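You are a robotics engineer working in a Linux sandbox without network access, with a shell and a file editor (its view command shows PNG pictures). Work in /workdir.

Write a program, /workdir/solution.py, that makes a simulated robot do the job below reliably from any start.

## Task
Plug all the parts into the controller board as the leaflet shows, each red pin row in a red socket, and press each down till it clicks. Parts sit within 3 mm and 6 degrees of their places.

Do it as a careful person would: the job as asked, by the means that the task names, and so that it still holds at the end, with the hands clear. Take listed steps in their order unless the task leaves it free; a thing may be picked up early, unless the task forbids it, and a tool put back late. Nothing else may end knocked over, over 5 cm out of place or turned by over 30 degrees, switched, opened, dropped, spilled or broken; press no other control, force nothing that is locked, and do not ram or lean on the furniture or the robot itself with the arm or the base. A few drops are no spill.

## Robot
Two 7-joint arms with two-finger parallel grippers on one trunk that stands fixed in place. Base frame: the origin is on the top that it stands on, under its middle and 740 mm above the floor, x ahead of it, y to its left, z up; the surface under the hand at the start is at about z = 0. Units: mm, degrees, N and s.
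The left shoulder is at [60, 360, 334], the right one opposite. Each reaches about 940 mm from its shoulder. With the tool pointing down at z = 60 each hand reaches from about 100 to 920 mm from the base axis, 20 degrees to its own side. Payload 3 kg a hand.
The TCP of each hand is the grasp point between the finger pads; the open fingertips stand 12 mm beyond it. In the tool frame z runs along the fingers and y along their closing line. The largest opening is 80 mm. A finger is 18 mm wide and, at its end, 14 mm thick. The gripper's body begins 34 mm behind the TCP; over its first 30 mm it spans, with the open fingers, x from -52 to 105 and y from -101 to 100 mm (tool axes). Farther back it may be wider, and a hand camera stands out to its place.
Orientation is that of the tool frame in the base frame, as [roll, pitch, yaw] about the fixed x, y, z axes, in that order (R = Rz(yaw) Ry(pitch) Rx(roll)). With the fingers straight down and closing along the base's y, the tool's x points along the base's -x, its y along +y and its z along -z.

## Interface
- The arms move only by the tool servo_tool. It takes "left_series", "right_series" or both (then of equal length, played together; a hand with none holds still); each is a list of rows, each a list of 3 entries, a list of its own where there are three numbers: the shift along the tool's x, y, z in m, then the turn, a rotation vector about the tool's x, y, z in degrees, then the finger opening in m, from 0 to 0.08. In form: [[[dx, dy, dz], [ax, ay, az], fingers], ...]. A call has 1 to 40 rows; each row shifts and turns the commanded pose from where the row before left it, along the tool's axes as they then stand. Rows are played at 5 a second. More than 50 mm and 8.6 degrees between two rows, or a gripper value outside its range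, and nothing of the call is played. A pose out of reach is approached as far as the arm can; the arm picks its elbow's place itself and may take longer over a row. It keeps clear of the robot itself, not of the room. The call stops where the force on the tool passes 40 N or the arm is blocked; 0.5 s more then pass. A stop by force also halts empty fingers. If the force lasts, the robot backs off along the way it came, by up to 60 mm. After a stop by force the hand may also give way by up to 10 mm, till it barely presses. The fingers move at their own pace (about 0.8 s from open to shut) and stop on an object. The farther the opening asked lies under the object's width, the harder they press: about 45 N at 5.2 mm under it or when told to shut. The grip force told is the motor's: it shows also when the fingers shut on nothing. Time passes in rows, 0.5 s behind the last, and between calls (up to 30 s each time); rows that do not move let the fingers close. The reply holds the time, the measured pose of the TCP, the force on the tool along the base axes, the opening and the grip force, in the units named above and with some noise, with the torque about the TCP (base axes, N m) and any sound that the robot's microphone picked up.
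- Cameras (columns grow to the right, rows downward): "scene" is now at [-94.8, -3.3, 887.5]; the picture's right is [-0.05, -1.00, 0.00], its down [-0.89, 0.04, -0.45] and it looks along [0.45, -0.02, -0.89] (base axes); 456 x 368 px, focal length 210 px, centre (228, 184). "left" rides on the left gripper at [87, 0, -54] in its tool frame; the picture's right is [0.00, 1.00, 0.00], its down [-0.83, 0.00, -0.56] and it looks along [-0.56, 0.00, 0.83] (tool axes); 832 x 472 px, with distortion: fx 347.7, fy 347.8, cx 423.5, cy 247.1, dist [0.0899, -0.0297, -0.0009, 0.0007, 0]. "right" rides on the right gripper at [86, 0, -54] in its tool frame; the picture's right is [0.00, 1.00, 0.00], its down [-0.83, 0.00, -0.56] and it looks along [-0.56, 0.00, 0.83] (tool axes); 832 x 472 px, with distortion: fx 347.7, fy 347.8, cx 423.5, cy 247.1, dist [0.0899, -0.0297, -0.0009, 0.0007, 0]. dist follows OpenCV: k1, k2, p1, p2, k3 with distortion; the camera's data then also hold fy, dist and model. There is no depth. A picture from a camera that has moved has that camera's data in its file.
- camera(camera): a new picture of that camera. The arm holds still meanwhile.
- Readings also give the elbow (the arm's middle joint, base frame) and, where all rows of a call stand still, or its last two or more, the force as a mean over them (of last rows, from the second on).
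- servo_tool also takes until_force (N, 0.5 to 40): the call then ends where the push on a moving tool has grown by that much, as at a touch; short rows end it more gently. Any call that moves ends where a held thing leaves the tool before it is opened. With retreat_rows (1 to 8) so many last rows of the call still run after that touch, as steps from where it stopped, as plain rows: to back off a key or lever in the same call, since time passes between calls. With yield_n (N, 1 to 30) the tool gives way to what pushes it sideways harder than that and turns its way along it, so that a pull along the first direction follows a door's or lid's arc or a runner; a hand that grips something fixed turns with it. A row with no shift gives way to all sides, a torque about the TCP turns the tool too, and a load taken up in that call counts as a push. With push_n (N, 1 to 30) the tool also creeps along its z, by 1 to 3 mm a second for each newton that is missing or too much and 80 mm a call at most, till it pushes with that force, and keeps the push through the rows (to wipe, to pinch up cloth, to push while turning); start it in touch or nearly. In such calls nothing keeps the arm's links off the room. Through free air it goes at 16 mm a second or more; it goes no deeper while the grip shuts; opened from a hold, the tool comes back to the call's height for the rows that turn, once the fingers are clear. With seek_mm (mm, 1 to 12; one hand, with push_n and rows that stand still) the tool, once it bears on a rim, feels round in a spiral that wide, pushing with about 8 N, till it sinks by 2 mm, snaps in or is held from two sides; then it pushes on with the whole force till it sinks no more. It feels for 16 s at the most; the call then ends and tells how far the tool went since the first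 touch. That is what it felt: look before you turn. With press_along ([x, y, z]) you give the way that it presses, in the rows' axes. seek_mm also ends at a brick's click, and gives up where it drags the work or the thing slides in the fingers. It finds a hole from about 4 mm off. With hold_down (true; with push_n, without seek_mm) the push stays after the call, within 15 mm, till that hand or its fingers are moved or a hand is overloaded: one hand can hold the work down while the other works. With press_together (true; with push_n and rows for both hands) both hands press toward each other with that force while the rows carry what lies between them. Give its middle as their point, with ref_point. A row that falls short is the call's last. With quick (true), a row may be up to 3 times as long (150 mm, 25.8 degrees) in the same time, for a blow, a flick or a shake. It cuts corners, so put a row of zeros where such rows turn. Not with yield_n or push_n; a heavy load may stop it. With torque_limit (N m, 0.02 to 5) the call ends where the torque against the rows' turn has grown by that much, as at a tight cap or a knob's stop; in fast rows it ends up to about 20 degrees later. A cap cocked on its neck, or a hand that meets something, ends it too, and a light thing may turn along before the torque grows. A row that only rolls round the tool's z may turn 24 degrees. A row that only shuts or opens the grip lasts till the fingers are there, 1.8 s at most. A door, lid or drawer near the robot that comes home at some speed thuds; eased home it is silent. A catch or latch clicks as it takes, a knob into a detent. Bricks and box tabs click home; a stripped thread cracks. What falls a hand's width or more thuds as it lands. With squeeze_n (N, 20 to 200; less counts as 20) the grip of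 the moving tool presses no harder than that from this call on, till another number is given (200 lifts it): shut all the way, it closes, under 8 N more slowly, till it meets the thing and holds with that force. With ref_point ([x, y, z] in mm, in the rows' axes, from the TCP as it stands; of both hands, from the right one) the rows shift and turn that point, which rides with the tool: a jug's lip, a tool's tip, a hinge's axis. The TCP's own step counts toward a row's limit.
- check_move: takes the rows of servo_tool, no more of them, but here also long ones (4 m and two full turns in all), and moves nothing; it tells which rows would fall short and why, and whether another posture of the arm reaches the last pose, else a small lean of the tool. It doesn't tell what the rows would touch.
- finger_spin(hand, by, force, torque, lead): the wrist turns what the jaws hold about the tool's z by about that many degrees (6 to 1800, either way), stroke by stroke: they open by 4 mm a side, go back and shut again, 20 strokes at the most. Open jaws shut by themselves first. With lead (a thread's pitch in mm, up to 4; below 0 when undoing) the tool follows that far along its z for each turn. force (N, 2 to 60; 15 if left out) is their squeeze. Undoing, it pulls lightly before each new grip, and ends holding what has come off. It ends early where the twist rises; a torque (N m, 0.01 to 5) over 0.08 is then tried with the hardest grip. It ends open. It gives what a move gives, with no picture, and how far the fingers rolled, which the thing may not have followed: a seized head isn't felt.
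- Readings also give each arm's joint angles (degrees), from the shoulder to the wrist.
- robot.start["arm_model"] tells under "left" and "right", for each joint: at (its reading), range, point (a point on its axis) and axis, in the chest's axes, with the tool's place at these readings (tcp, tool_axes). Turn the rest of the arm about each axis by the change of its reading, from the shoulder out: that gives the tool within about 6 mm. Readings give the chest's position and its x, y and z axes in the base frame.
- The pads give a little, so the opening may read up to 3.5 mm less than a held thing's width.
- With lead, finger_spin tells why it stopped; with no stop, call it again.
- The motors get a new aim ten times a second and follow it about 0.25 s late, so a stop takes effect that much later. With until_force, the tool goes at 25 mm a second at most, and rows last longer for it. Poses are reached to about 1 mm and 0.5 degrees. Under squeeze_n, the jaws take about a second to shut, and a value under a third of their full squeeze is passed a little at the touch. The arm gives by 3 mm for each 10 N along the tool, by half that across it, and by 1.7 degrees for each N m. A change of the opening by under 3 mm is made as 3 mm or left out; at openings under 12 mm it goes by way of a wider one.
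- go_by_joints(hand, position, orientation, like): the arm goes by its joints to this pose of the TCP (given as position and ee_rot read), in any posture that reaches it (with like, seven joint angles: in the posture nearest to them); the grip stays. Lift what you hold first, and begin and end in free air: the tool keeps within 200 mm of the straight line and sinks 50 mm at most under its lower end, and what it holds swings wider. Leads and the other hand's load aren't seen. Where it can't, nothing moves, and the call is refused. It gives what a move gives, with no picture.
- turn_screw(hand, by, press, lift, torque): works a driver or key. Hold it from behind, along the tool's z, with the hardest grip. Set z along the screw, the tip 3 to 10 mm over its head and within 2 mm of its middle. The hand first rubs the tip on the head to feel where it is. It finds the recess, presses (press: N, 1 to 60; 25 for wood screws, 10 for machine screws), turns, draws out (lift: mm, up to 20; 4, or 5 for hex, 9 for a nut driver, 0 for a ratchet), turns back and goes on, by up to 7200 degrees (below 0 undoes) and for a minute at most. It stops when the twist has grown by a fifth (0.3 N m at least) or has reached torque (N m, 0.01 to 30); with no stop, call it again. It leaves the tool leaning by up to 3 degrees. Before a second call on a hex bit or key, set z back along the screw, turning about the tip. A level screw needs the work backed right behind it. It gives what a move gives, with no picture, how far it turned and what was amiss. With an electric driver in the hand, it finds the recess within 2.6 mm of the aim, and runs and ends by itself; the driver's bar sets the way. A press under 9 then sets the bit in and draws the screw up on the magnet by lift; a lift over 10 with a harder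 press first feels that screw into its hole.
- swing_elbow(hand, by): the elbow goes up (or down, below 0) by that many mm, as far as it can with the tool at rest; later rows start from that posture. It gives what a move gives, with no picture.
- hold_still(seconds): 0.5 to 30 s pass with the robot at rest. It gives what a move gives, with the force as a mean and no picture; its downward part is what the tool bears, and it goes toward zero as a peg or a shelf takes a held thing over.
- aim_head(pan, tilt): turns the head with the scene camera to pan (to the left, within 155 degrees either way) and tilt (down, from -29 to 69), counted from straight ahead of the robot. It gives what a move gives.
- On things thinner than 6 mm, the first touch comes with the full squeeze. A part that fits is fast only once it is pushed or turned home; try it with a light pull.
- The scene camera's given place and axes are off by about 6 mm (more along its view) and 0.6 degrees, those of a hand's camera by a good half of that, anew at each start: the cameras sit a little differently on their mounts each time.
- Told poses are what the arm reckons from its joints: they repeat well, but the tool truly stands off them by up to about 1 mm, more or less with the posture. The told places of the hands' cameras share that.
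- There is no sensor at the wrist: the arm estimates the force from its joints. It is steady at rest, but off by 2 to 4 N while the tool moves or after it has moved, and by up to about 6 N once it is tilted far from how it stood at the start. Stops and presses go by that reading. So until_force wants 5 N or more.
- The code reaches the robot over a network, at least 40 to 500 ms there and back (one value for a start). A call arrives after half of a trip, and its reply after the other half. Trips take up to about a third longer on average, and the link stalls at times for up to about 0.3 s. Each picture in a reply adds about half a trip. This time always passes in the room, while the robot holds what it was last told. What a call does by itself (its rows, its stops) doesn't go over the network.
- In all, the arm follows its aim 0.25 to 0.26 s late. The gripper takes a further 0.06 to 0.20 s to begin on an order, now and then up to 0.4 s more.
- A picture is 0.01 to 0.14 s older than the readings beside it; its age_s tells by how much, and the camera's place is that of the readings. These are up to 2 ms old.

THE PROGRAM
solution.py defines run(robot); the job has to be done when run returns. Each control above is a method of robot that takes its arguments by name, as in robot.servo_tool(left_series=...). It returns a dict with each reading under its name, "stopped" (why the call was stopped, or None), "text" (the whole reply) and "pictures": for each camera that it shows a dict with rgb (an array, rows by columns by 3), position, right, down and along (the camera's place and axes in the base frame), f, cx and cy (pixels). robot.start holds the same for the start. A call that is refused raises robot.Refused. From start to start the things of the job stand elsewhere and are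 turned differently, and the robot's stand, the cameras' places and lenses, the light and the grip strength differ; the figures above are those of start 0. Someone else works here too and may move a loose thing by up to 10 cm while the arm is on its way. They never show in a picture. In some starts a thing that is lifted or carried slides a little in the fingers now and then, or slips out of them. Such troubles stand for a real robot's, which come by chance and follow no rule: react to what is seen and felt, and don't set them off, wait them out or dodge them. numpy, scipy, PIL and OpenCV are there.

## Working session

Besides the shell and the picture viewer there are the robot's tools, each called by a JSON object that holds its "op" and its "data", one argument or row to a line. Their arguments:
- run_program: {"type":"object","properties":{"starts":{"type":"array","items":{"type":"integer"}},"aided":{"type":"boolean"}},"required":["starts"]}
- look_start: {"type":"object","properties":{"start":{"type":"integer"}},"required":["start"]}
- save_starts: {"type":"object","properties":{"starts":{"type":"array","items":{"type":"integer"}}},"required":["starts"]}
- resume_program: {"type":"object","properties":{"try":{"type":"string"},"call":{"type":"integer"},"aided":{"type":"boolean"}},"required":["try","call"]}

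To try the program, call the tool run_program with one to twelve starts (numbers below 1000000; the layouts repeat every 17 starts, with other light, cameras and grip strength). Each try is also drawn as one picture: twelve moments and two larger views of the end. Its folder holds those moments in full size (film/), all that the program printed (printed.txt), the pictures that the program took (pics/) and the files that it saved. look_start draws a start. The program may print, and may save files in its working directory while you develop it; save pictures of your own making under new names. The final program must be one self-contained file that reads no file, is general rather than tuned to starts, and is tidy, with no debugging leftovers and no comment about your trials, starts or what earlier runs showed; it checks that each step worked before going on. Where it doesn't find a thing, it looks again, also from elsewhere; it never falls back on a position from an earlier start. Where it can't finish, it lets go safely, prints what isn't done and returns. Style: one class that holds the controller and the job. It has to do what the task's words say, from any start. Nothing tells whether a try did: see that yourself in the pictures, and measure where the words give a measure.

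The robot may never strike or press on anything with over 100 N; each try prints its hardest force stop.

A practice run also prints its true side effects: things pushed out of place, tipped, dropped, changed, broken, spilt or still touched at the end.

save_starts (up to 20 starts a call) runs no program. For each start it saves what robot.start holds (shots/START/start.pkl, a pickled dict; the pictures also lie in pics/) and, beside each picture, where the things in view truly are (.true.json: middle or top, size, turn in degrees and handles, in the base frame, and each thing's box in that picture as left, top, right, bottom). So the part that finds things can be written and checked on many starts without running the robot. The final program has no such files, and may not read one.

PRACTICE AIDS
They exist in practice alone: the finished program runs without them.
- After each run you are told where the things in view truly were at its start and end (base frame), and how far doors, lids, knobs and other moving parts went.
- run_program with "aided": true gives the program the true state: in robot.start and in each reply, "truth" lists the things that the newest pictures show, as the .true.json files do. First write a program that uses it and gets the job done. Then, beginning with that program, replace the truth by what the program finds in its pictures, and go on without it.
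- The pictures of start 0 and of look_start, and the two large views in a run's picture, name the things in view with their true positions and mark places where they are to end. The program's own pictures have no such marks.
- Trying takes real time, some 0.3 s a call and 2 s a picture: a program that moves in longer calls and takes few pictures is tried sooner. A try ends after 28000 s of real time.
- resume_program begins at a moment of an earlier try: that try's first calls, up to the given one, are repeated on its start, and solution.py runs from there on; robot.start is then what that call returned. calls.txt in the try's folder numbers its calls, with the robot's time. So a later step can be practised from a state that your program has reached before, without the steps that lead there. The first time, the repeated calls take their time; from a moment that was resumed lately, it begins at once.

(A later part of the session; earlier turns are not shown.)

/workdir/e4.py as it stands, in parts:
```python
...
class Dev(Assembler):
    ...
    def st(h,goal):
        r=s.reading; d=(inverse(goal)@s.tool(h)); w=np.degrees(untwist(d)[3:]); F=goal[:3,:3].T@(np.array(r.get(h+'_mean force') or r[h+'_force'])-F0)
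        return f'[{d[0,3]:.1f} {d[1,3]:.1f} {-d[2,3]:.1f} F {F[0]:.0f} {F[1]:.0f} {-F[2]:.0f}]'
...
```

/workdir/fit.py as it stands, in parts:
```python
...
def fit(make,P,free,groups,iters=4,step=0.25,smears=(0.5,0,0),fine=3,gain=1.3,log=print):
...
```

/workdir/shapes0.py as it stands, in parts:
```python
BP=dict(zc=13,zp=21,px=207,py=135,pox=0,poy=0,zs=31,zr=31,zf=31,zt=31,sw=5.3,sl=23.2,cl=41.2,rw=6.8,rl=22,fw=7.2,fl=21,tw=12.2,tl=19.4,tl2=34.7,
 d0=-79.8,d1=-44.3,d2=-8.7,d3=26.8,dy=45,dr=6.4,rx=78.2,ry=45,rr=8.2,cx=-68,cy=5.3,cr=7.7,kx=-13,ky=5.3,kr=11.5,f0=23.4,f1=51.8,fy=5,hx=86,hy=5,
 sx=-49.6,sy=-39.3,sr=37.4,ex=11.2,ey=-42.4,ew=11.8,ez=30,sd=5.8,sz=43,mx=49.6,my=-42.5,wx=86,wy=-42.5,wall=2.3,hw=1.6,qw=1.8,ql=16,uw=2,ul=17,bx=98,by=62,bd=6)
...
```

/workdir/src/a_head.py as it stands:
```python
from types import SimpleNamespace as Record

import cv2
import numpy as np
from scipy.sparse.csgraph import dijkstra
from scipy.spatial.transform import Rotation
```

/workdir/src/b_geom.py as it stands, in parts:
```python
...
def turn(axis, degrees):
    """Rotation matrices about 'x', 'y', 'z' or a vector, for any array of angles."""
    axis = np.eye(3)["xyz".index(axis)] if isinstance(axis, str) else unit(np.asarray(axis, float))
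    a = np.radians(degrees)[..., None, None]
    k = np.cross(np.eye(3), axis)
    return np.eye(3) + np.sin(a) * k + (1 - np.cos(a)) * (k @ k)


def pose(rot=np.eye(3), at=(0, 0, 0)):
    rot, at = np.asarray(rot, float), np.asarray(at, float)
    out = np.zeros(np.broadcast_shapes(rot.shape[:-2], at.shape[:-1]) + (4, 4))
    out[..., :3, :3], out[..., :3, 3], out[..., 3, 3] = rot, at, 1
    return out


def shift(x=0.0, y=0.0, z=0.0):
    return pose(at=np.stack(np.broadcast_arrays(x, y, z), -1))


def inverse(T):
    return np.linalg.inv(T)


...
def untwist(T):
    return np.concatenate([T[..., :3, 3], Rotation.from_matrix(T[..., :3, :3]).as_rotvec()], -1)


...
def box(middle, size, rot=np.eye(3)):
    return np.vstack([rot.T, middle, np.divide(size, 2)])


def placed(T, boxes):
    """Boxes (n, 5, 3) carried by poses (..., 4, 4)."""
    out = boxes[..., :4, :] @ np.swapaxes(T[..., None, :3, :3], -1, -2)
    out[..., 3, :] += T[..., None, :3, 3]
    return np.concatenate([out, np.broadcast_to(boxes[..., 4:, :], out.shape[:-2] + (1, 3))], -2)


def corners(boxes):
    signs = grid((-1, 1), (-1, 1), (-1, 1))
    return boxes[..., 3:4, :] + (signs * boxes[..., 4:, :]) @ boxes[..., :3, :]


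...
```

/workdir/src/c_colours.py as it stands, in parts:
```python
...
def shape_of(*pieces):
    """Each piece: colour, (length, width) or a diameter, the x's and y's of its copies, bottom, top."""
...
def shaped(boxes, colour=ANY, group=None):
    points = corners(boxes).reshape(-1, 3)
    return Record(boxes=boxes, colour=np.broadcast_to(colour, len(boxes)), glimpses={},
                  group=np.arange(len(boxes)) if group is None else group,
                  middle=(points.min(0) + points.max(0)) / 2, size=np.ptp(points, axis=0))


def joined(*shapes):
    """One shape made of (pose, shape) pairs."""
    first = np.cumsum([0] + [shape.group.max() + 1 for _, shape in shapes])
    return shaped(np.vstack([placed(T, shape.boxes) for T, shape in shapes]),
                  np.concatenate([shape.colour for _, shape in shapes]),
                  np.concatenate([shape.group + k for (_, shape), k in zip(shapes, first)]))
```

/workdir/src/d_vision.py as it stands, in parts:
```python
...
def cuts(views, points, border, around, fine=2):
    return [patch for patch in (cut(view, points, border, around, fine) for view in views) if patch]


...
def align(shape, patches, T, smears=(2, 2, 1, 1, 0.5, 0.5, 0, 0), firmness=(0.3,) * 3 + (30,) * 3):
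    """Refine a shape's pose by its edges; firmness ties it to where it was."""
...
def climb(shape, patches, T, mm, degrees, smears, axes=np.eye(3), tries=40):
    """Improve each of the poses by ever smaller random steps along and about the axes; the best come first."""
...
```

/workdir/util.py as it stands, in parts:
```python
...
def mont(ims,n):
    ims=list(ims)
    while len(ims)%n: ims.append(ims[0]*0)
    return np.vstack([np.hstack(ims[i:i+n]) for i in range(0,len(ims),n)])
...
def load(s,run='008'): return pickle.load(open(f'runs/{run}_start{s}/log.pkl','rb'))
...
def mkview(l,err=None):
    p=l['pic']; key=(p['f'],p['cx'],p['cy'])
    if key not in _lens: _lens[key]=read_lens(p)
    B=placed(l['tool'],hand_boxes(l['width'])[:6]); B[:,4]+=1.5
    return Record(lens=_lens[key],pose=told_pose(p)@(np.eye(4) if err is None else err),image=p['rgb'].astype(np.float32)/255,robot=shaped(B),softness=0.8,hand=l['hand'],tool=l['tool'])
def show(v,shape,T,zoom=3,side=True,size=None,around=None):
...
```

```bash
cd /workdir && cat > fb.py <<'E'
from fit import *
cv2.setNumThreads(1)
R=pickle.load(open('he.pkl','rb')); G=[]
for s,M,obs in R:
    if s not in (0,1,8,13,14): continue
    D=load(s); L=[l for l in D['log'] if l['kind']=='board']
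    for l,o in zip(L,obs): G.append(Record(views=[mkview(l)],T=o[2],around=joined((I4,TABLE),(M,shaped(KIT.boxes[:3],KIT.colour[:3])))))
free=[k for k in BP if k not in ('bx','by','bd','zp','d0','dy','hx')]
P=fit(board,BP,free,G,iters=4,fine=2)
pickle.dump(P,open('bp.pkl','wb'))
E
export OMP_NUM_THREADS=1 OPENBLAS_NUM_THREADS=1; python3 -c "
import pickle;print(pickle.load(open('bp.pkl','rb')))"; time python3 fb.py; python3 he.py | tail -22 | cut -c1-150
```

```text
{'zc': 14, 'zp': 22.53, 'px': 205.75, 'py': 132.86, 'pox': 0, 'poy': 0, 'zs': 30.72, 'zr': 30.59, 'zf': 30.92, 'zt': 30.45, 'sw': 5.47, 'sl': 23.23, 'cl': 41.2, 'rw': 6.82, 'rl': 22.98, 'fw': 7.55, 'fl': 21.01, 'tw': 12.35, 'tl': 19.48, 'tl2': 34.99, 'd0': -80.79, 'd1': -45.48, 'd2': -10.21, 'd3': 25.14, 'dy': 44.59, 'dr': 6.35, 'rx': 76.6, 'ry': 44.53, 'rr': 8.08, 'cx': -68.58000000000001, 'cy': 5.26, 'cr': 7.76, 'kx': -14.14, 'ky': 5.29, 'kr': 11.51, 'f0': 22.200000000000003, 'f1': 50.43, 'fy': 5.17, 'hx': 84.78, 'hy': 5.19, 'sx': -50.449999999999996, 'sy': -39.15, 'sr': 37.36, 'ex': 9.99, 'ey': -42.15, 'ew': 11.84, 'ez': 30.41, 'sd': 5.54, 'sz': 42.54, 'mx': 48.45, 'my': -42.24, 'wx': 84.82, 'wy': -42.25, 'wall': 2.28, 'hw': 1.99, 'qw': 2.76, 'ql': 16.37, 'uw': 3.45, 'ul': 20.02, 'bx': 98, 'by': 62, 'bd': 6}
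0 0.4246 max step 0.8
1 0.4215 max step 0.8
2 0.4182 max step 0.48
3 0.4198 max step 0.04
zc=16.11(0.01) px=205.15(0.00) py=132.91(0.00) pox=-0.05(0.00) poy=0.08(0.00) zs=30.57(0.01) zr=30.32(0.01) zf=30.81(0.01) zt=30.16(0.01) sw=5.41(0.00) sl=23.21(0.01) cl=41.28(0.02) rw=6.97(0.01) rl=22.97(0.02) fw=7.52(0.01) fl=20.98(0.01) tw=12.32(0.01) tl=19.57(0.01) tl2=34.87(0.01) d1=-45.4(0.00) d2=-10.22(0.01) d3=25.08(0.00) dr=6.38(0.00) rx=76.45(0.00) ry=44.46(0.01) rr=8.07(0.00) cx=-68.49(0.01) cy=5.17(0.00) cr=7.71(0.00) kx=-14.16(0.00) ky=5.21(0.01) kr=11.5(0.00) f0=22.07(0.01) f1=50.25(0.01) fy=5.08(0.01) hy=5.13(0.01) sx=-50.42(0.00) sy=-39.13(0.01) sr=37.28(0.00) ex=9.93(0.01) ey=-42.12(0.01) ew=11.79(0.01) ez=30.39(0.02) sd=5.54(0.02) sz=42.28(0.04) mx=48.25(0.01) my=-42.21(0.00) wx=84.6(0.01) wy=-42.26(0.01) wall=2.3(0.00) hw=2.02(0.00) qw=2.8(0.01) ql=16.53(0.03) uw=3.49(0.01) ul=19.88(0.03)
1 [ 0.6  0.   0.2 -1.8  2.  -0.1 -0.4  0.2  0.4 -0.8  1.  -1.9 -2.4 -0.8
 -1.7]
4 [ 0.4  0.4  0.   2.4  0.5  3.8 -1.9  0.1 -0.3  1.3  1.1 -1.2 -3.   1.3
  0.5]
8 [ 0.9  0.5 -0.5 -0.1 -1.4  1.8 -0.7 -0.9 -0.   1.6  4.8  2.4 -1.3  1.5
 -1.1]
9 [-0.6  1.   0.5 -1.7 -3.2 -1.6 -1.4 -2.6 -0.3  1.7 -1.7 -2.3 -2.  -0.5
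  0.3]
12 [-0.4  1.1 -0.4  1.1 -0.2 -5.5 -2.3 -0.  -1.1  2.6  0.6 -0.5 -2.1 -1.4
 -0.9]
13 [-1.2  0.5  0.5 -0.7 -1.   2.6 -1.9  0.6 -1.   3.3 -3.7  7.1 -0.8  0.9
  0.5]
14 [ 0.6 -0.2 -0.2  2.9 -1.2 -4.2 -0.6  0.2  0.1 -1.3  0.5  2.4 -0.8  0.6
  1. ]
scale%,z [-0.85326408  2.21642394] 0.7524672443225584
[0.50562765 0.60609506]
[[-0.3 -1.1 -0.2 -0.6  1.  -0.3]
 [-0.1 -0.9 -0.   0.8  0.   0. ]
 [ 0.9 -2.1  0.3 -1.   1.1  0.2]
 [-0.7  1.4 -0.1 -1.5  0.4  0.2]
 [ 0.1  0.9  0.3 -0.2  0.4  0.1]
 [ 0.4  1.3 -0.3 -0.2  1.1 -0.4]]
real	2m36.579s
user	4m50.942s
sys	0m16.373s
```

```bash
cd /workdir && python3 - <<'E'
from util import *
D=load(0); seen={}
for l in D['log']:
    for t in l['truth']: seen[t['name']+str(t['centre'])]=t
for t in seen.values(): print(t)
print(D['mat'])
for s in (1,8,9,12):
    D=load(s,'009'); 
    L=D['log'] if isinstance(D,dict) else D
    print(s,[(l['kind'],l.get('name','')[:6]) for l in L if l['kind'] in('after',)], L[-1].keys())
E
```

```text
{'name': 'stepper driver', 'centre': [411.0, 295.0, 24.0], 'size': [15.0, 20.0, 22.0], 'yaw': -90.0, 'tilt': 0, 'foot_top_z': [13.0, 35.0]}
{'name': 'stepper driver', 'centre': [492.0, 163.0, 7.0], 'size': [15.0, 20.0, 22.0], 'yaw': 45.0, 'tilt': 105, 'foot_top_z': [-3.0, 18.0]}
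{'name': 'stepper driver', 'centre': [241.0, 361.0, 7.0], 'size': [15.0, 20.0, 22.0], 'yaw': 68.0, 'tilt': 105, 'foot_top_z': [-3.0, 18.0]}
{'name': 'stepper driver', 'centre': [434.0, 61.0, 17.0], 'size': [15.0, 20.0, 22.0], 'yaw': -82.0, 'tilt': 105, 'foot_top_z': [7.0, 28.0]}
{'name': 'processor module', 'centre': [303.0, 268.0, 20.0], 'size': [44.0, 18.0, 14.0], 'yaw': -90.0, 'tilt': 0, 'foot_top_z': [13.0, 27.0]}
{'name': 'display module', 'centre': [247.0, 262.0, 22.0], 'size': [80.0, 36.0, 18.0], 'yaw': -90.0, 'tilt': 0, 'foot_top_z': [13.0, 30.0]}
{'name': 'heater relay', 'centre': [478.0, -93.0, 13.0], 'size': [26.0, 26.0, 32.0], 'yaw': -171.0, 'tilt': 90, 'foot_top_z': [0.0, 26.0]}
{'name': 'long terminal plug', 'centre': [198.0, -121.0, 13.0], 'size': [30.0, 13.0, 20.0], 'yaw': -6.0, 'tilt': 90, 'foot_top_z': [0.0, 25.0]}
{'name': 'controller leaflet', 'centre': [612.0, 46.0, 133.0], 'size': [420.0, 193.0, 265.0], 'yaw': -89.0, 'tilt': 0, 'foot_top_z': [0.0, 265.0]}
{'name': 'controller board', 'centre': [333.0, 40.0, 27.0], 'size': [220.0, 148.0, 33.0], 'yaw': -90.0, 'tilt': 0, 'foot_top_z': [10.0, 43.0]}
{'name': 'controller kit board', 'centre': [333.0, 40.0, 10.0], 'size': [610.0, 250.0, 19.0], 'yaw': -90.0, 'tilt': 0, 'foot_top_z': [0.0, 19.0]}
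{'name': 'yellow duster', 'centre': [513.0, -432.0, 23.0], 'corners': [[450.0, -371.0, 2.0], [526.0, -525.0, 6.0], [570.0, -520.0, 35.0], [515.0, -330.0, 12.0]], 'top_z': 62.0, 'own_corners': [[556.0, -410.0, 1.0], [473.0, -333.0, 1.0], [529.0, -382.0, 31.0], [515.0, -518.0, 1.0]], 'lies_open': 0.21}
{'name': 'card reader', 'centre': [467.0, -239.0, 11.0], 'size': [26.0, 24.0, 12.0], 'yaw': 115.0, 'tilt': 26, 'foot_top_z': [-1.0, 22.0]}
{'name': 'red fuse', 'centre': [425.0, -102.0, 12.0], 'size': [6.0, 19.0, 19.0], 'yaw': -87.0, 'tilt': 87, 'foot_top_z': [9.0, 16.0]}
{'name': 'blue fuse', 'centre': [395.0, -95.0, 12.0], 'size': [6.0, 19.0, 19.0], 'yaw': 157.0, 'tilt': 87, 'foot_top_z': [9.0, 16.0]}
{'name': 'short terminal plug', 'centre': [365.0, -353.0, 7.0], 'size': [15.0, 13.0, 20.0], 'yaw': 165.0, 'tilt': 90, 'foot_top_z': [0.0, 13.0]}
{'name': 'menu knob', 'centre': [245.0, -152.0, 27.0], 'size': [20.0, 19.0, 16.0], 'yaw': -90.0, 'tilt': 0, 'foot_top_z': [19.0, 35.0]}
{'name': 'short terminal plug', 'centre': [281.0, -305.0, 7.0], 'size': [15.0, 13.0, 20.0], 'yaw': 118.0, 'tilt': 90, 'foot_top_z': [0.0, 13.0]}
[[ 1.11022302e-16  1.00000000e+00  0.00000000e+00  3.33000000e+02]
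 [-1.00000000e+00  1.11022302e-16  0.00000000e+00  4.00000000e+01]
 [ 0.00000000e+00  0.00000000e+00  1.00000000e+00  0.00000000e+00]
 [ 0.00000000e+00  0.00000000e+00  0.00000000e+00  1.00000000e+00]]
1 [('after', 'steppe'), ('after', 'heater'), ('after', 'long t'), ('after', 'menu k')] dict_keys(['hand', 'pic', 'tool', 'width', 'truth', 'q', 'kind', 'name', 'G', 'S'])
8 [('after', 'steppe'), ('after', 'card r'), ('after', 'proces'), ('after', 'heater')] dict_keys(['hand', 'pic', 'tool', 'width', 'truth', 'q', 'kind', 'name', 'G'])
9 [('after', 'steppe'), ('after', 'card r'), ('after', 'heater'), ('after', 'menu k')] dict_keys(['hand', 'pic', 'tool', 'width', 'truth', 'q', 'kind', 'name', 'G', 'S'])
12 [('after', 'steppe'), ('after', 'steppe'), ('after', 'card r'), ('after', 'heater'), ('after', 'blue f'), ('after', 'long t'), ('after', 'menu k')] dict_keys(['hand', 'pic', 'tool', 'width', 'truth', 'q', 'kind', 'name', 'G', 'S'])
```

```bash
cd /workdir && cat > t2.py <<'E'
from util import *
D=load(0); print(sorted({(l['kind'],round(l['width'])) for l in D['log']}))
a=[l for l in D['log'] if l['kind']=='board'][3]['pic']['rgb']; b=D['start']['pictures']['left']['rgb']
c=[l for l in D['log'] if l['kind']=='part'][3]['pic']['rgb']
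E=load(12,'009'); E=E['log'] if isinstance(E,dict) else E
h=[l for l in E if l['kind']=='touch']; print([(l['name'],l['width']) for l in h])
ims=[x[230:,150:700] for x in (a,b,c,h[0]['pic']['rgb'],h[2]['pic']['rgb'],h[3]['pic']['rgb'])]
cv2.imwrite('pics/t.png',cv2.resize(mont(ims,2),None,fx=1.6,fy=1.6,interpolation=cv2.INTER_CUBIC)[...,::-1])
E
python3 t2.py
```

```text
[('board', 0), ('part', 0), ('survey', 0)]
[('stepper driver', 8.0), ('stepper driver', 8.1), ('card reader', 0.0), ('heater relay', 25.3), ('blue fuse', 10.0), ('long terminal plug', 12.0), ('menu knob', 19.1)]
```

View /workdir/pics/t.png

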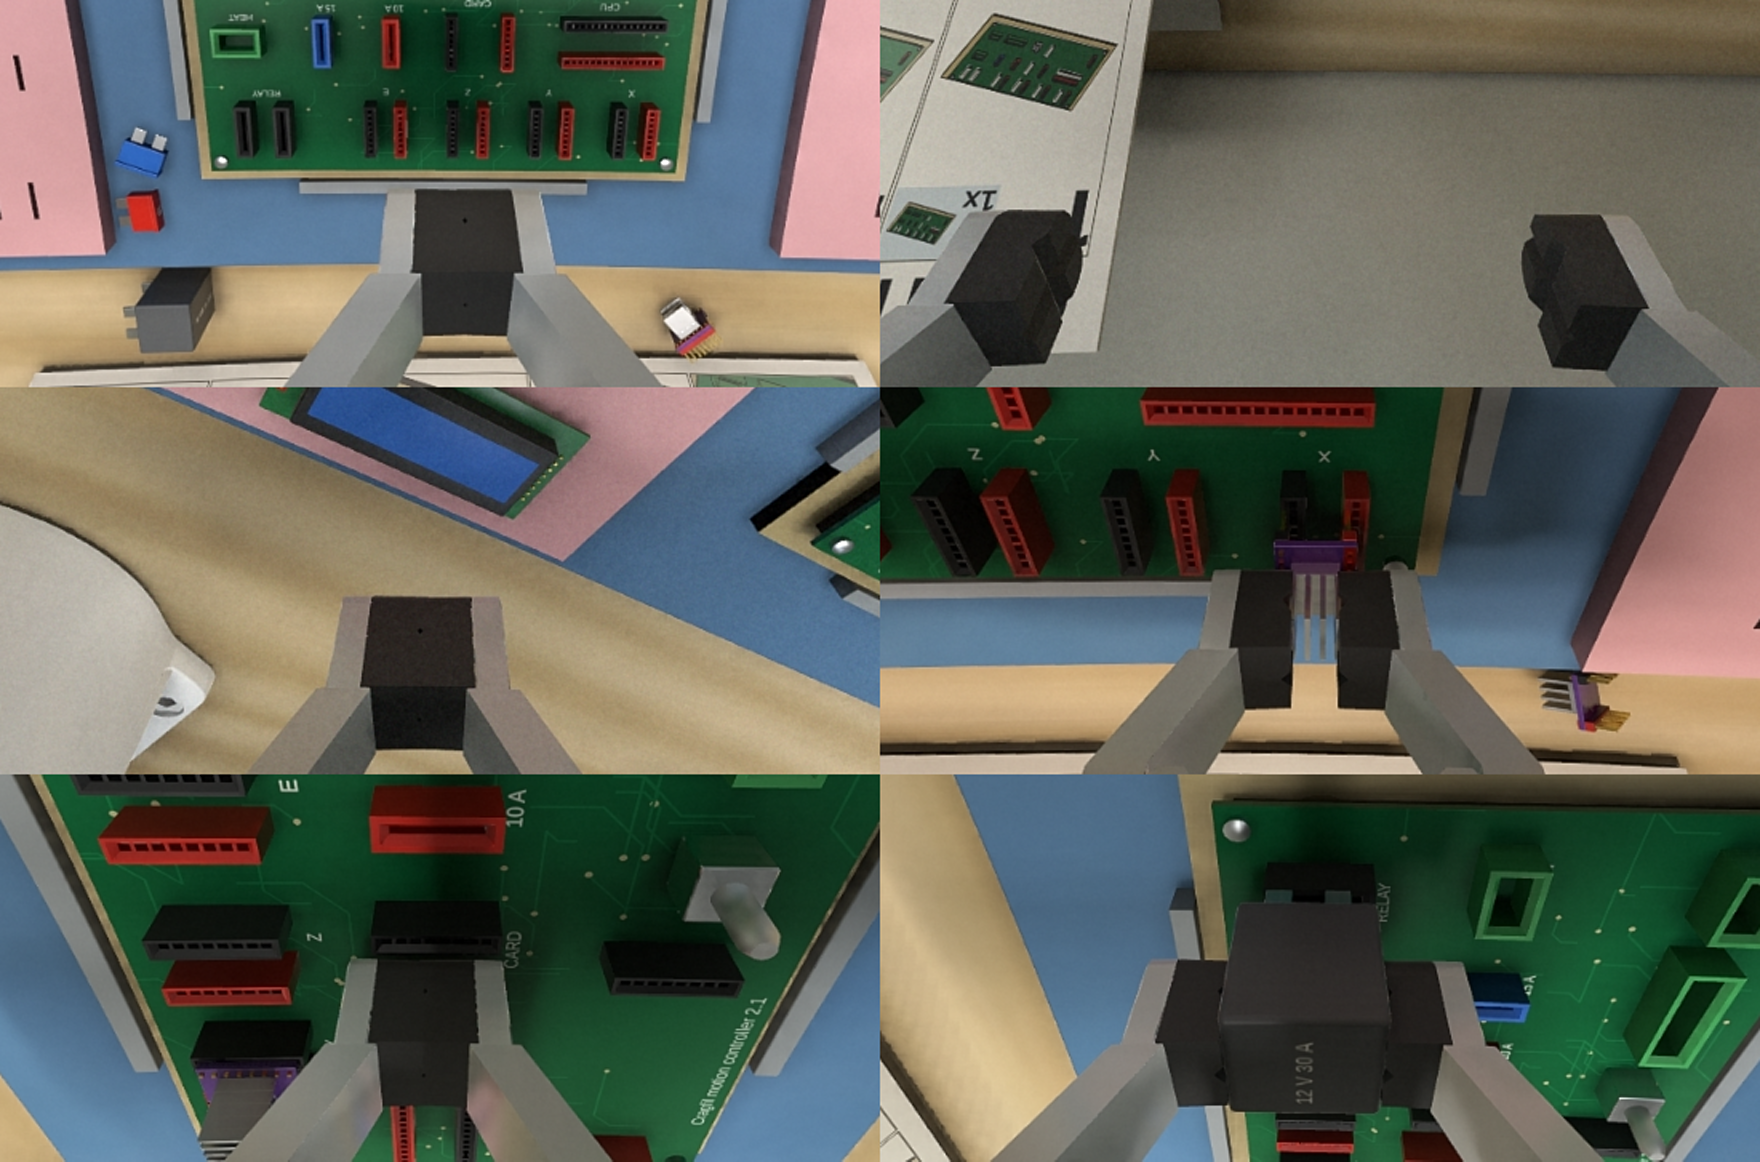

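```bash
cd /workdir && python3 - <<'E'
import pickle
P=pickle.load(open('bp.pkl','rb'))
for k in ('sw','sl','cl','rw','rl','fw','fl','tw','tl','tl2','ew','px','py'): P[k]=round(P[k]*.9925,2)
for k in ('zc','zs','zr','zf','zt','ez','sz'): P[k]+=1.07
P.update(zp=23.6,pox=0,poy=0,d0=-80,d1=-45,d2=-10,d3=25,dy=44,dr=6.35,rx=76,ry=44,rr=8,cx=-68,cy=5,cr=7.62,kx=-14,ky=5,kr=11.43,f0=22,f1=50,fy=5,hx=84,hy=5,sx=-50,sy=-39,sr=37,ex=10,ey=-42,mx=48,my=-42,wx=84,wy=-42)
pickle.dump(P,open('bp.pkl','wb'))
s=open('fb.py').read()
s=s.replace("free=[k for k in BP if k not in ('bx','by','bd','zp','d0','dy','hx')]","free='zc px py zs zr zf zt ez sz sr sx sy rr ry cy ky fy hy my wy ey'.split()").replace('iters=4','iters=3').replace("pickle.dump(P,open('bp.pkl','wb'))","pickle.dump(P,open('bp2.pkl','wb'))")
open('fb.py','w').write(s)
E
export OMP_NUM_THREADS=1 OPENBLAS_NUM_THREADS=1; python3 he.py | tail -9 | head -2| cut -c1-150; python3 fb.py
cat >> shapes0.py <<'E'
FP=dict(pt=8,bt=13.5,hx=9,z0=-5.5,z1=12,bx=9,bz0=-5.5,bz1=12,y0=0)
def pads(P,w):
    p=Record(**P)
    return shape_of(*[q for s in (-1,1) for q in (('black',(2*p.hx,p.pt-p.y0),0,s*(w/2+(p.pt+p.y0)/2),p.z0,p.z1),('white',(2*p.bx,p.bt-p.pt),0,s*(w/2+(p.pt+p.bt)/2),p.bz0,p.bz1))])
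E
cat > t2.py <<'E'
from util import *
C=pickle.load(open('cal.pkl','rb')); ims=[]
for s in (0,1,13):
    D=load(s); st=D['start']
    l=[l for l in D['log'] if l['kind']=='board'][1]
    for pic,tool,w in ((l['pic'],l['tool'],0),(st['pictures']['left'],pose(Rotation.from_euler('xyz',st['left_ee_rot'],degrees=True).as_matrix(),st['left_position']),st['left_width'])):
        v=mkview(dict(pic=pic,tool=tool,width=w,hand='left'),C[s]['left']); v.robot=shaped(box((0,0,-900),(1,1,1))[None])
        if w==0: ims.append(show(v,pads(FP,w),tool,side=False,size=560))
        else:
            S=pads(FP,w)
            for k in (0,2): ims.append(show(v,shaped(S.boxes[k:k+2],S.colour[k:k+2]),tool,side=False,size=560))
cv2.imwrite('pics/t.png',(255*(mont(ims,3)/255.)**.7).astype(np.uint8))
E
python3 t2.py
```

```text
  1.5]
scale%,z [-0.05984779  0.66020745] 0.7654272789891873
0 0.4374 max step 0.8
1 0.4247 max step 0.2
2 0.4213 max step 0.08
zc=16.2(0.01) px=204.19(0.00) py=132.29(0.00) zs=31.95(0.01) zr=31.76(0.01) zf=32.09(0.01) zt=31.51(0.01) ez=31.51(0.02) sz=43.35(0.03) sr=37.07(0.00) sx=-50.04(0.00) sy=-39.02(0.01) rr=8.02(0.00) ry=44.09(0.01) cy=5.04(0.00) ky=5.06(0.01) fy=4.95(0.01) hy=5.01(0.01) my=-42.03(0.00) wy=-42.08(0.01) ey=-41.99(0.00)
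```

View /workdir/pics/t.png

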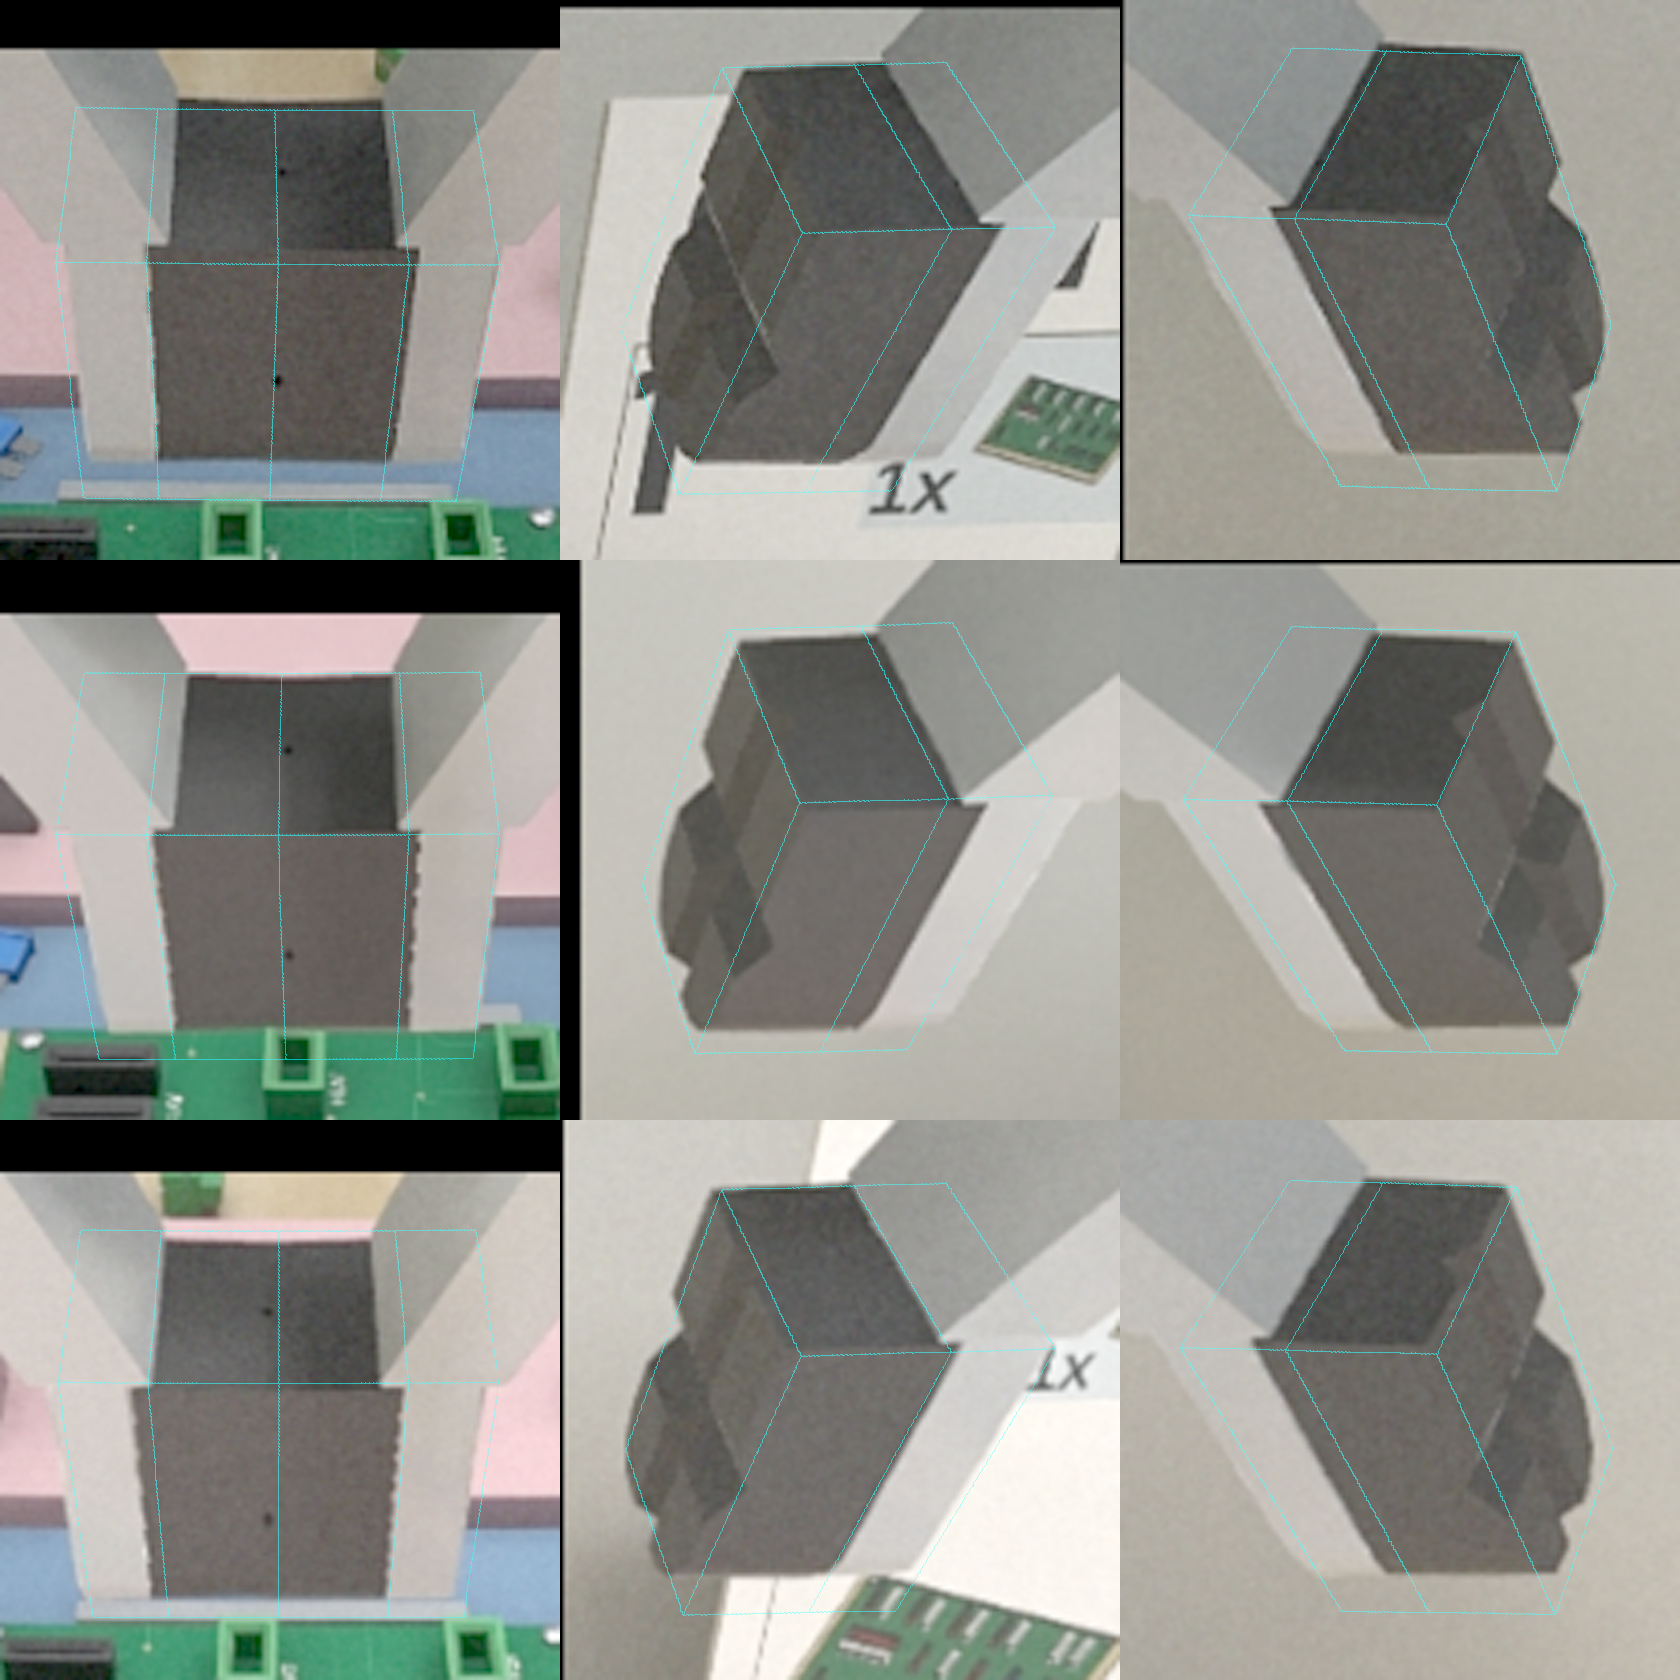

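```bash
cd /workdir && python3 - <<'E'
import pickle
P=pickle.load(open('bp.pkl','rb'))
P.update(zc=16.2,px=204,py=132,zs=32,zr=31.9,zf=32,zt=31.6,ez=31.6,sz=43.4)
pickle.dump(P,open('bp.pkl','wb'))
E
export OMP_NUM_THREADS=1 OPENBLAS_NUM_THREADS=1; python3 he.py | grep -a scale
cat > ff.py <<'E'
from fit import *
cv2.setNumThreads(1)
C=pickle.load(open('cal.pkl','rb')); G=[]
FP.update(y0=1.7,pt=10,bt=15,z1=9.5,bz1=9.5)
def mask(w):
    B=placed(shift(y=w/2),np.array([box((0,17.5,-14),(21,14,20),turn('x',28)),box((0,0,2),(17,5,13))]))
    return shaped(np.vstack([B,placed(pose(turn('z',180)),B)]))
for s in C:
    st=load(s)['start']
    for h in ('left','right'):
        tool=pose(Rotation.from_euler('xyz',st[h+'_ee_rot'],degrees=True).as_matrix(),st[h+'_position'])
        v=mkview(dict(pic=st['pictures'][h],tool=tool,width=80,hand=h),C[s][h]); v.pose=inverse(tool)@v.pose; v.robot=mask(80)
        G.append(Record(views=[v],T=I4,around=shaped(box((0,0,-900),(1,1,1))[None])))
for r in range(2):
    P=fit(lambda P:pads(P,80),FP,['bt','z1','bz1','y0','hx'],G,iters=3,fine=2,smears=(2,2,1,1,.5,0,0))
    E=np.array([untwist(g.T)*[1,1,1,57,57,57] for g in G]); print(np.round(np.median(E,0),2),np.round(E.std(0),2)); FP=P
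print(np.round(E,1)); pickle.dump(P,open('fp.pkl','wb'))
S=pads(P,80); cv2.imwrite('pics/t.png',mont([show(g.views[0],shaped(S.boxes[k:k+2],S.colour[k:k+2]),g.T,size=300,around=g.around) for g in G[:6] for k in (0,2)],2))
E
python3 ff.py
```

```text
scale%,z [-0.04989103  0.55824742] 0.6615419998890045
0 0.3818 max step 0.17
1 0.315 max step 0.17
2 0.3004 max step 0.2
bt=15.34(0.01) z1=9.2(0.01) bz1=9.64(0.01) y0=1.51(0.01) hx=9.54(0.01)
[-1.6  -0.35  0.46  0.13  0.78  0.2 ] [0.65 0.81 0.32 0.62 0.7  1.07]
0 0.2821 max step 0.14
1 0.2611 max step 0.06
2 0.2465 max step 0.04
bt=15.44(0.01) z1=9.06(0.01) bz1=9.63(0.01) y0=1.4(0.01) hx=9.76(0.00)
[-2.14 -0.34  0.97 -0.06  1.55  0.06] [0.74 0.81 0.3  0.28 0.54 0.44]
[[-1.3 -1.   0.4 -0.3  1.7 -0.2]
 [-2.2 -0.7  0.7 -0.1  1.7 -0. ]
 [-1.1 -0.5  0.9 -0.3  1.9 -0.3]
 [-2.4  0.1  1.3  0.2  1.5  0.5]
 [-0.6 -0.8  0.4 -0.1  1.9 -0.3]
 [-2.8 -0.1  1.1  0.1  0.9  0.2]
 [-1.7 -0.9  1.3 -0.3  1.5 -0. ]
 [-3.2 -0.1  1.1  0.4  1.6  0.5]
 [-2.  -0.7  1.3 -0.2  1.3 -0.4]
 [-2.7  1.3  1.   0.3  2.   0.7]
 [-2.5 -0.3  0.5 -0.4  2.1 -0.3]
 [-3.   1.5  1.1  0.4  0.6  1.1]
 [-2.7  0.5  1.  -0.2  1.6 -0.3]
 [-1.4  1.5  1.3  0.5  0.9  0.7]
 [-1.3 -0.4  0.9  0.1  0.2  0.3]
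 [-2.1 -0.4  0.6 -0.   0.9  0.1]]
```

View /workdir/pics/t.png

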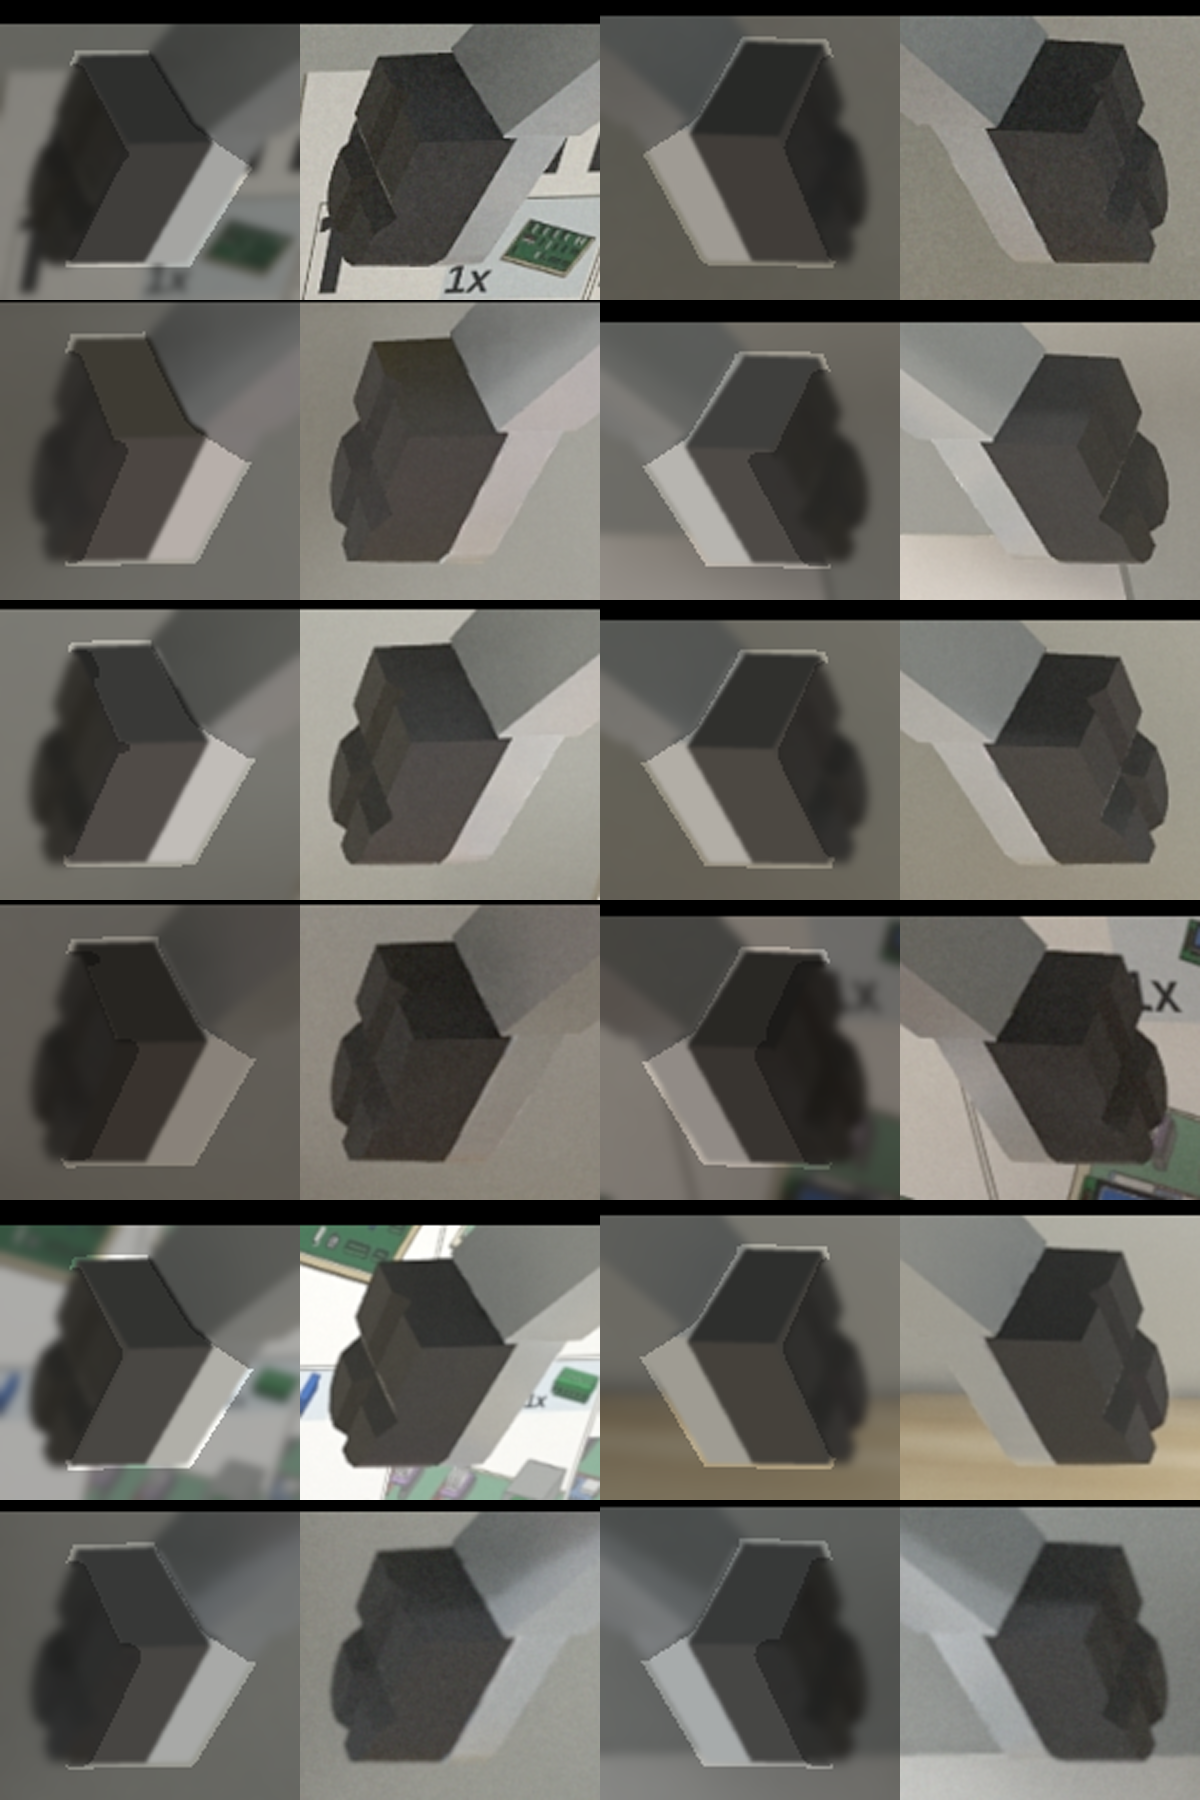

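```bash
cd /workdir && export OMP_NUM_THREADS=1 OPENBLAS_NUM_THREADS=1; python3 - <<'E'
s=open('ff.py').read()
s=s[:s.index('for r in range(2)')]+'''
FP.update(y0=1.5,pt=10,bt=15.2,z1=9.2,bz1=9.5,hx=9.3,bx=9.2)
S=pads(FP,80); E=[]; rnd=np.random.default_rng(1)
for g in G:
    T0=shift(*rnd.normal(0,3,3)); p=cuts(g.views,corners(S.boxes),12,g.around)
    T=climb(S,p,np.array([T0]*3),4,0,(3,2,1.5,1,.5,.5))[0]; a=T[:3,3].copy()
    T,H=align(S,p,T,(2,1,1,.5,.5,0,0),firmness=(.01,)*3+(1e8,)*3); E.append(np.r_[a,T[:3,3]])
E=np.array(E); print(np.round(E,1)); print(np.round(np.median(E,0),2),np.round(E.std(0),2))
'''
open('ff.py','w').write(s)
E
time python3 ff.py; cat e2.py | head -60
```

```text
[[-0.9 -1.   0.2 -1.  -0.9  0.3]
 [-2.1 -0.6  0.8 -1.9 -0.7  0.6]
 [-0.5 -0.4  0.9 -0.8 -0.3  0.8]
 [-1.6 -0.1  0.9 -2.1 -0.1  1.1]
 [-0.2 -0.7  0.5 -0.2 -0.7  0.4]
 [-2.4 -0.3  0.7 -2.5 -0.2  1. ]
 [-1.6 -0.8  1.5 -1.4 -0.8  1.3]
 [-2.3 -0.5  1.1 -2.9 -0.3  1. ]
 [-1.8 -0.5  1.4 -1.7 -0.5  1.3]
 [-2.4  0.7  1.1 -2.3  1.   0.9]
 [-2.  -0.3  0.7 -2.1 -0.2  0.3]
 [-2.2  1.2  0.9 -2.7  1.1  1. ]
 [-2.4  0.6  1.2 -2.4  0.7  1. ]
 [-0.5  1.3  0.6 -1.   1.2  1.1]
 [-1.1 -0.6  0.9 -1.  -0.5  0.7]
 [-1.7 -0.5  0.6 -1.7 -0.5  0.5]]
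[-1.75 -0.43  0.86 -1.84 -0.34  0.94] [0.72 0.67 0.33 0.73 0.69 0.32]
import pickle,time
def told_pose(p):
    u,_,v=np.linalg.svd(np.array([p['right'],p['down'],p['along']]).T); return pose(u@v,p['position'])
class Dev(Assembler):
    def scenery(s):
        M,L=s.mat,s.leaflet
        return np.vstack([[box((300,0,-50),(1200,3000,100))],placed(M,np.array([box((0,0,22),(610,250,44)),box((472,180,30),(210,130,62)),box((0,560,400),(3000,100,800)),box((-850,0,400),(100,3000,800))])),
            placed(L,np.array([box((0,-27,131),(424,6,300),turn('x',-27))]))])
    def snap(s,h,**tag):
        r=s.robot.camera(camera=h); p=r['pictures'][h]
        s.log.append(dict(hand=h,pic=p,tool=s.tool(h),width=s.width(h),truth=r.get('truth'),q=s.joints(h),**tag)); return r
    def view(s,h,target,dist,az,el,tol=20,**tag):
        G=grid(az+np.array([-tol,0,tol]),np.unique(np.minimum(el+np.array([0,10]),90)),(-30,0,30),(dist,dist+25))
        Rc=turn('z',G[:,0])@turn('y',G[:,1]-90)@np.array([[0,1,0],[1,0,0],[0,0,-1.]]).T@turn('z',G[:,2])
        T=pose(Rc,np.array(target)-Rc[:,:,2]*G[:,3:])@inverse(s.mount[h])
        q,c=s.postures(h,T,s.load(h),s.scenery(),gap=10)
        c=c+np.abs(G[:,0]-az)/15+(G[:,1]-el)/8+np.abs(G[:,2])/20+(G[:,3]-dist)/10
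        k=np.argmin(c)
        if c[k]>16: print('no view',h,target,az,el,c[k]); return
        t=s.reading['time']
        if not s.travel(h,q[k]): print('no way',h,np.round(s.joints(h)),np.round(q[k]),s.reading['stopped']); return
        if np.abs(s.joints(h)-q[k]).max()>5: print('other posture',np.round(q[k]),s.joints(h))
        return s.snap(h,target=target,**tag)
def run(robot):
    s=Dev(robot); s.log=[]; t0=time.time()
    tr=robot.start['truth']; N={t['name']:t for t in tr}
    L=N['controller leaflet']; s.leaflet=pose(turn('z',L['yaw']),L['centre'][:2]+[0])
    if 'yellow duster' in N: c=np.array(N['yellow duster']['centre'])+[-180,472,0]
    else: c=np.array(N['controller board']['centre'])
    s.mat=M=pose(turn('z',-90),[c[0],c[1],0])
    for h in HANDS:
        s.fingers(h,0)
    for h in HANDS:
        sd=SIDE[h]
        s.view(h,carry(M,(-230*sd,70,10)),290,0,85,kind='survey')
        s.view(h,carry(M,(-230*sd,-50,10)),290,-60*sd,85,kind='survey')
        s.view(h,carry(M,(0,0,25)),230,0,75,kind='board')
        s.view(h,carry(M,(0,0,25)),230,-90*sd,55,kind='board')
        s.view(h,carry(M,(0,0,25)),230,-170*sd,75,kind='board')
    tr=[t for t in s.log[-1]['truth'] if max(t.get('size',[999]))<90]
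    print(len(tr),'parts',s.reading['time'])
    rng=np.random.default_rng(int(robot.start['left_position'][0]*10))
    tr=[t for t in tr if t['tilt']>0 and rng.random()<(0.5 if t['tilt'] in (105,87) else 1) or rng.random()<0.25]
    for h in HANDS:
        sd=SIDE[h]
        for az,el in ((0,75),(-70*sd,55)):
            for t in sorted(tr,key=lambda t:t['centre'][0]*(1 if az else -1)):
                if (t['centre'][1]>c[1])!=(h=='left'): continue
                a=az if t['centre'][0]>330 else az-60*sd
                s.view(h,t['centre'],150,a,el,kind='part',name=t['name'])
        s.travel(h,s.rest_posture(h))
    print(len(s.log),s.reading['time'],time.time()-t0)
    pickle.dump(dict(log=s.log,mat=M,leaflet=s.leaflet,start=robot.start),open('log.pkl','wb'))
real	0m7.508s
user	0m7.325s
sys	0m0.180s
```

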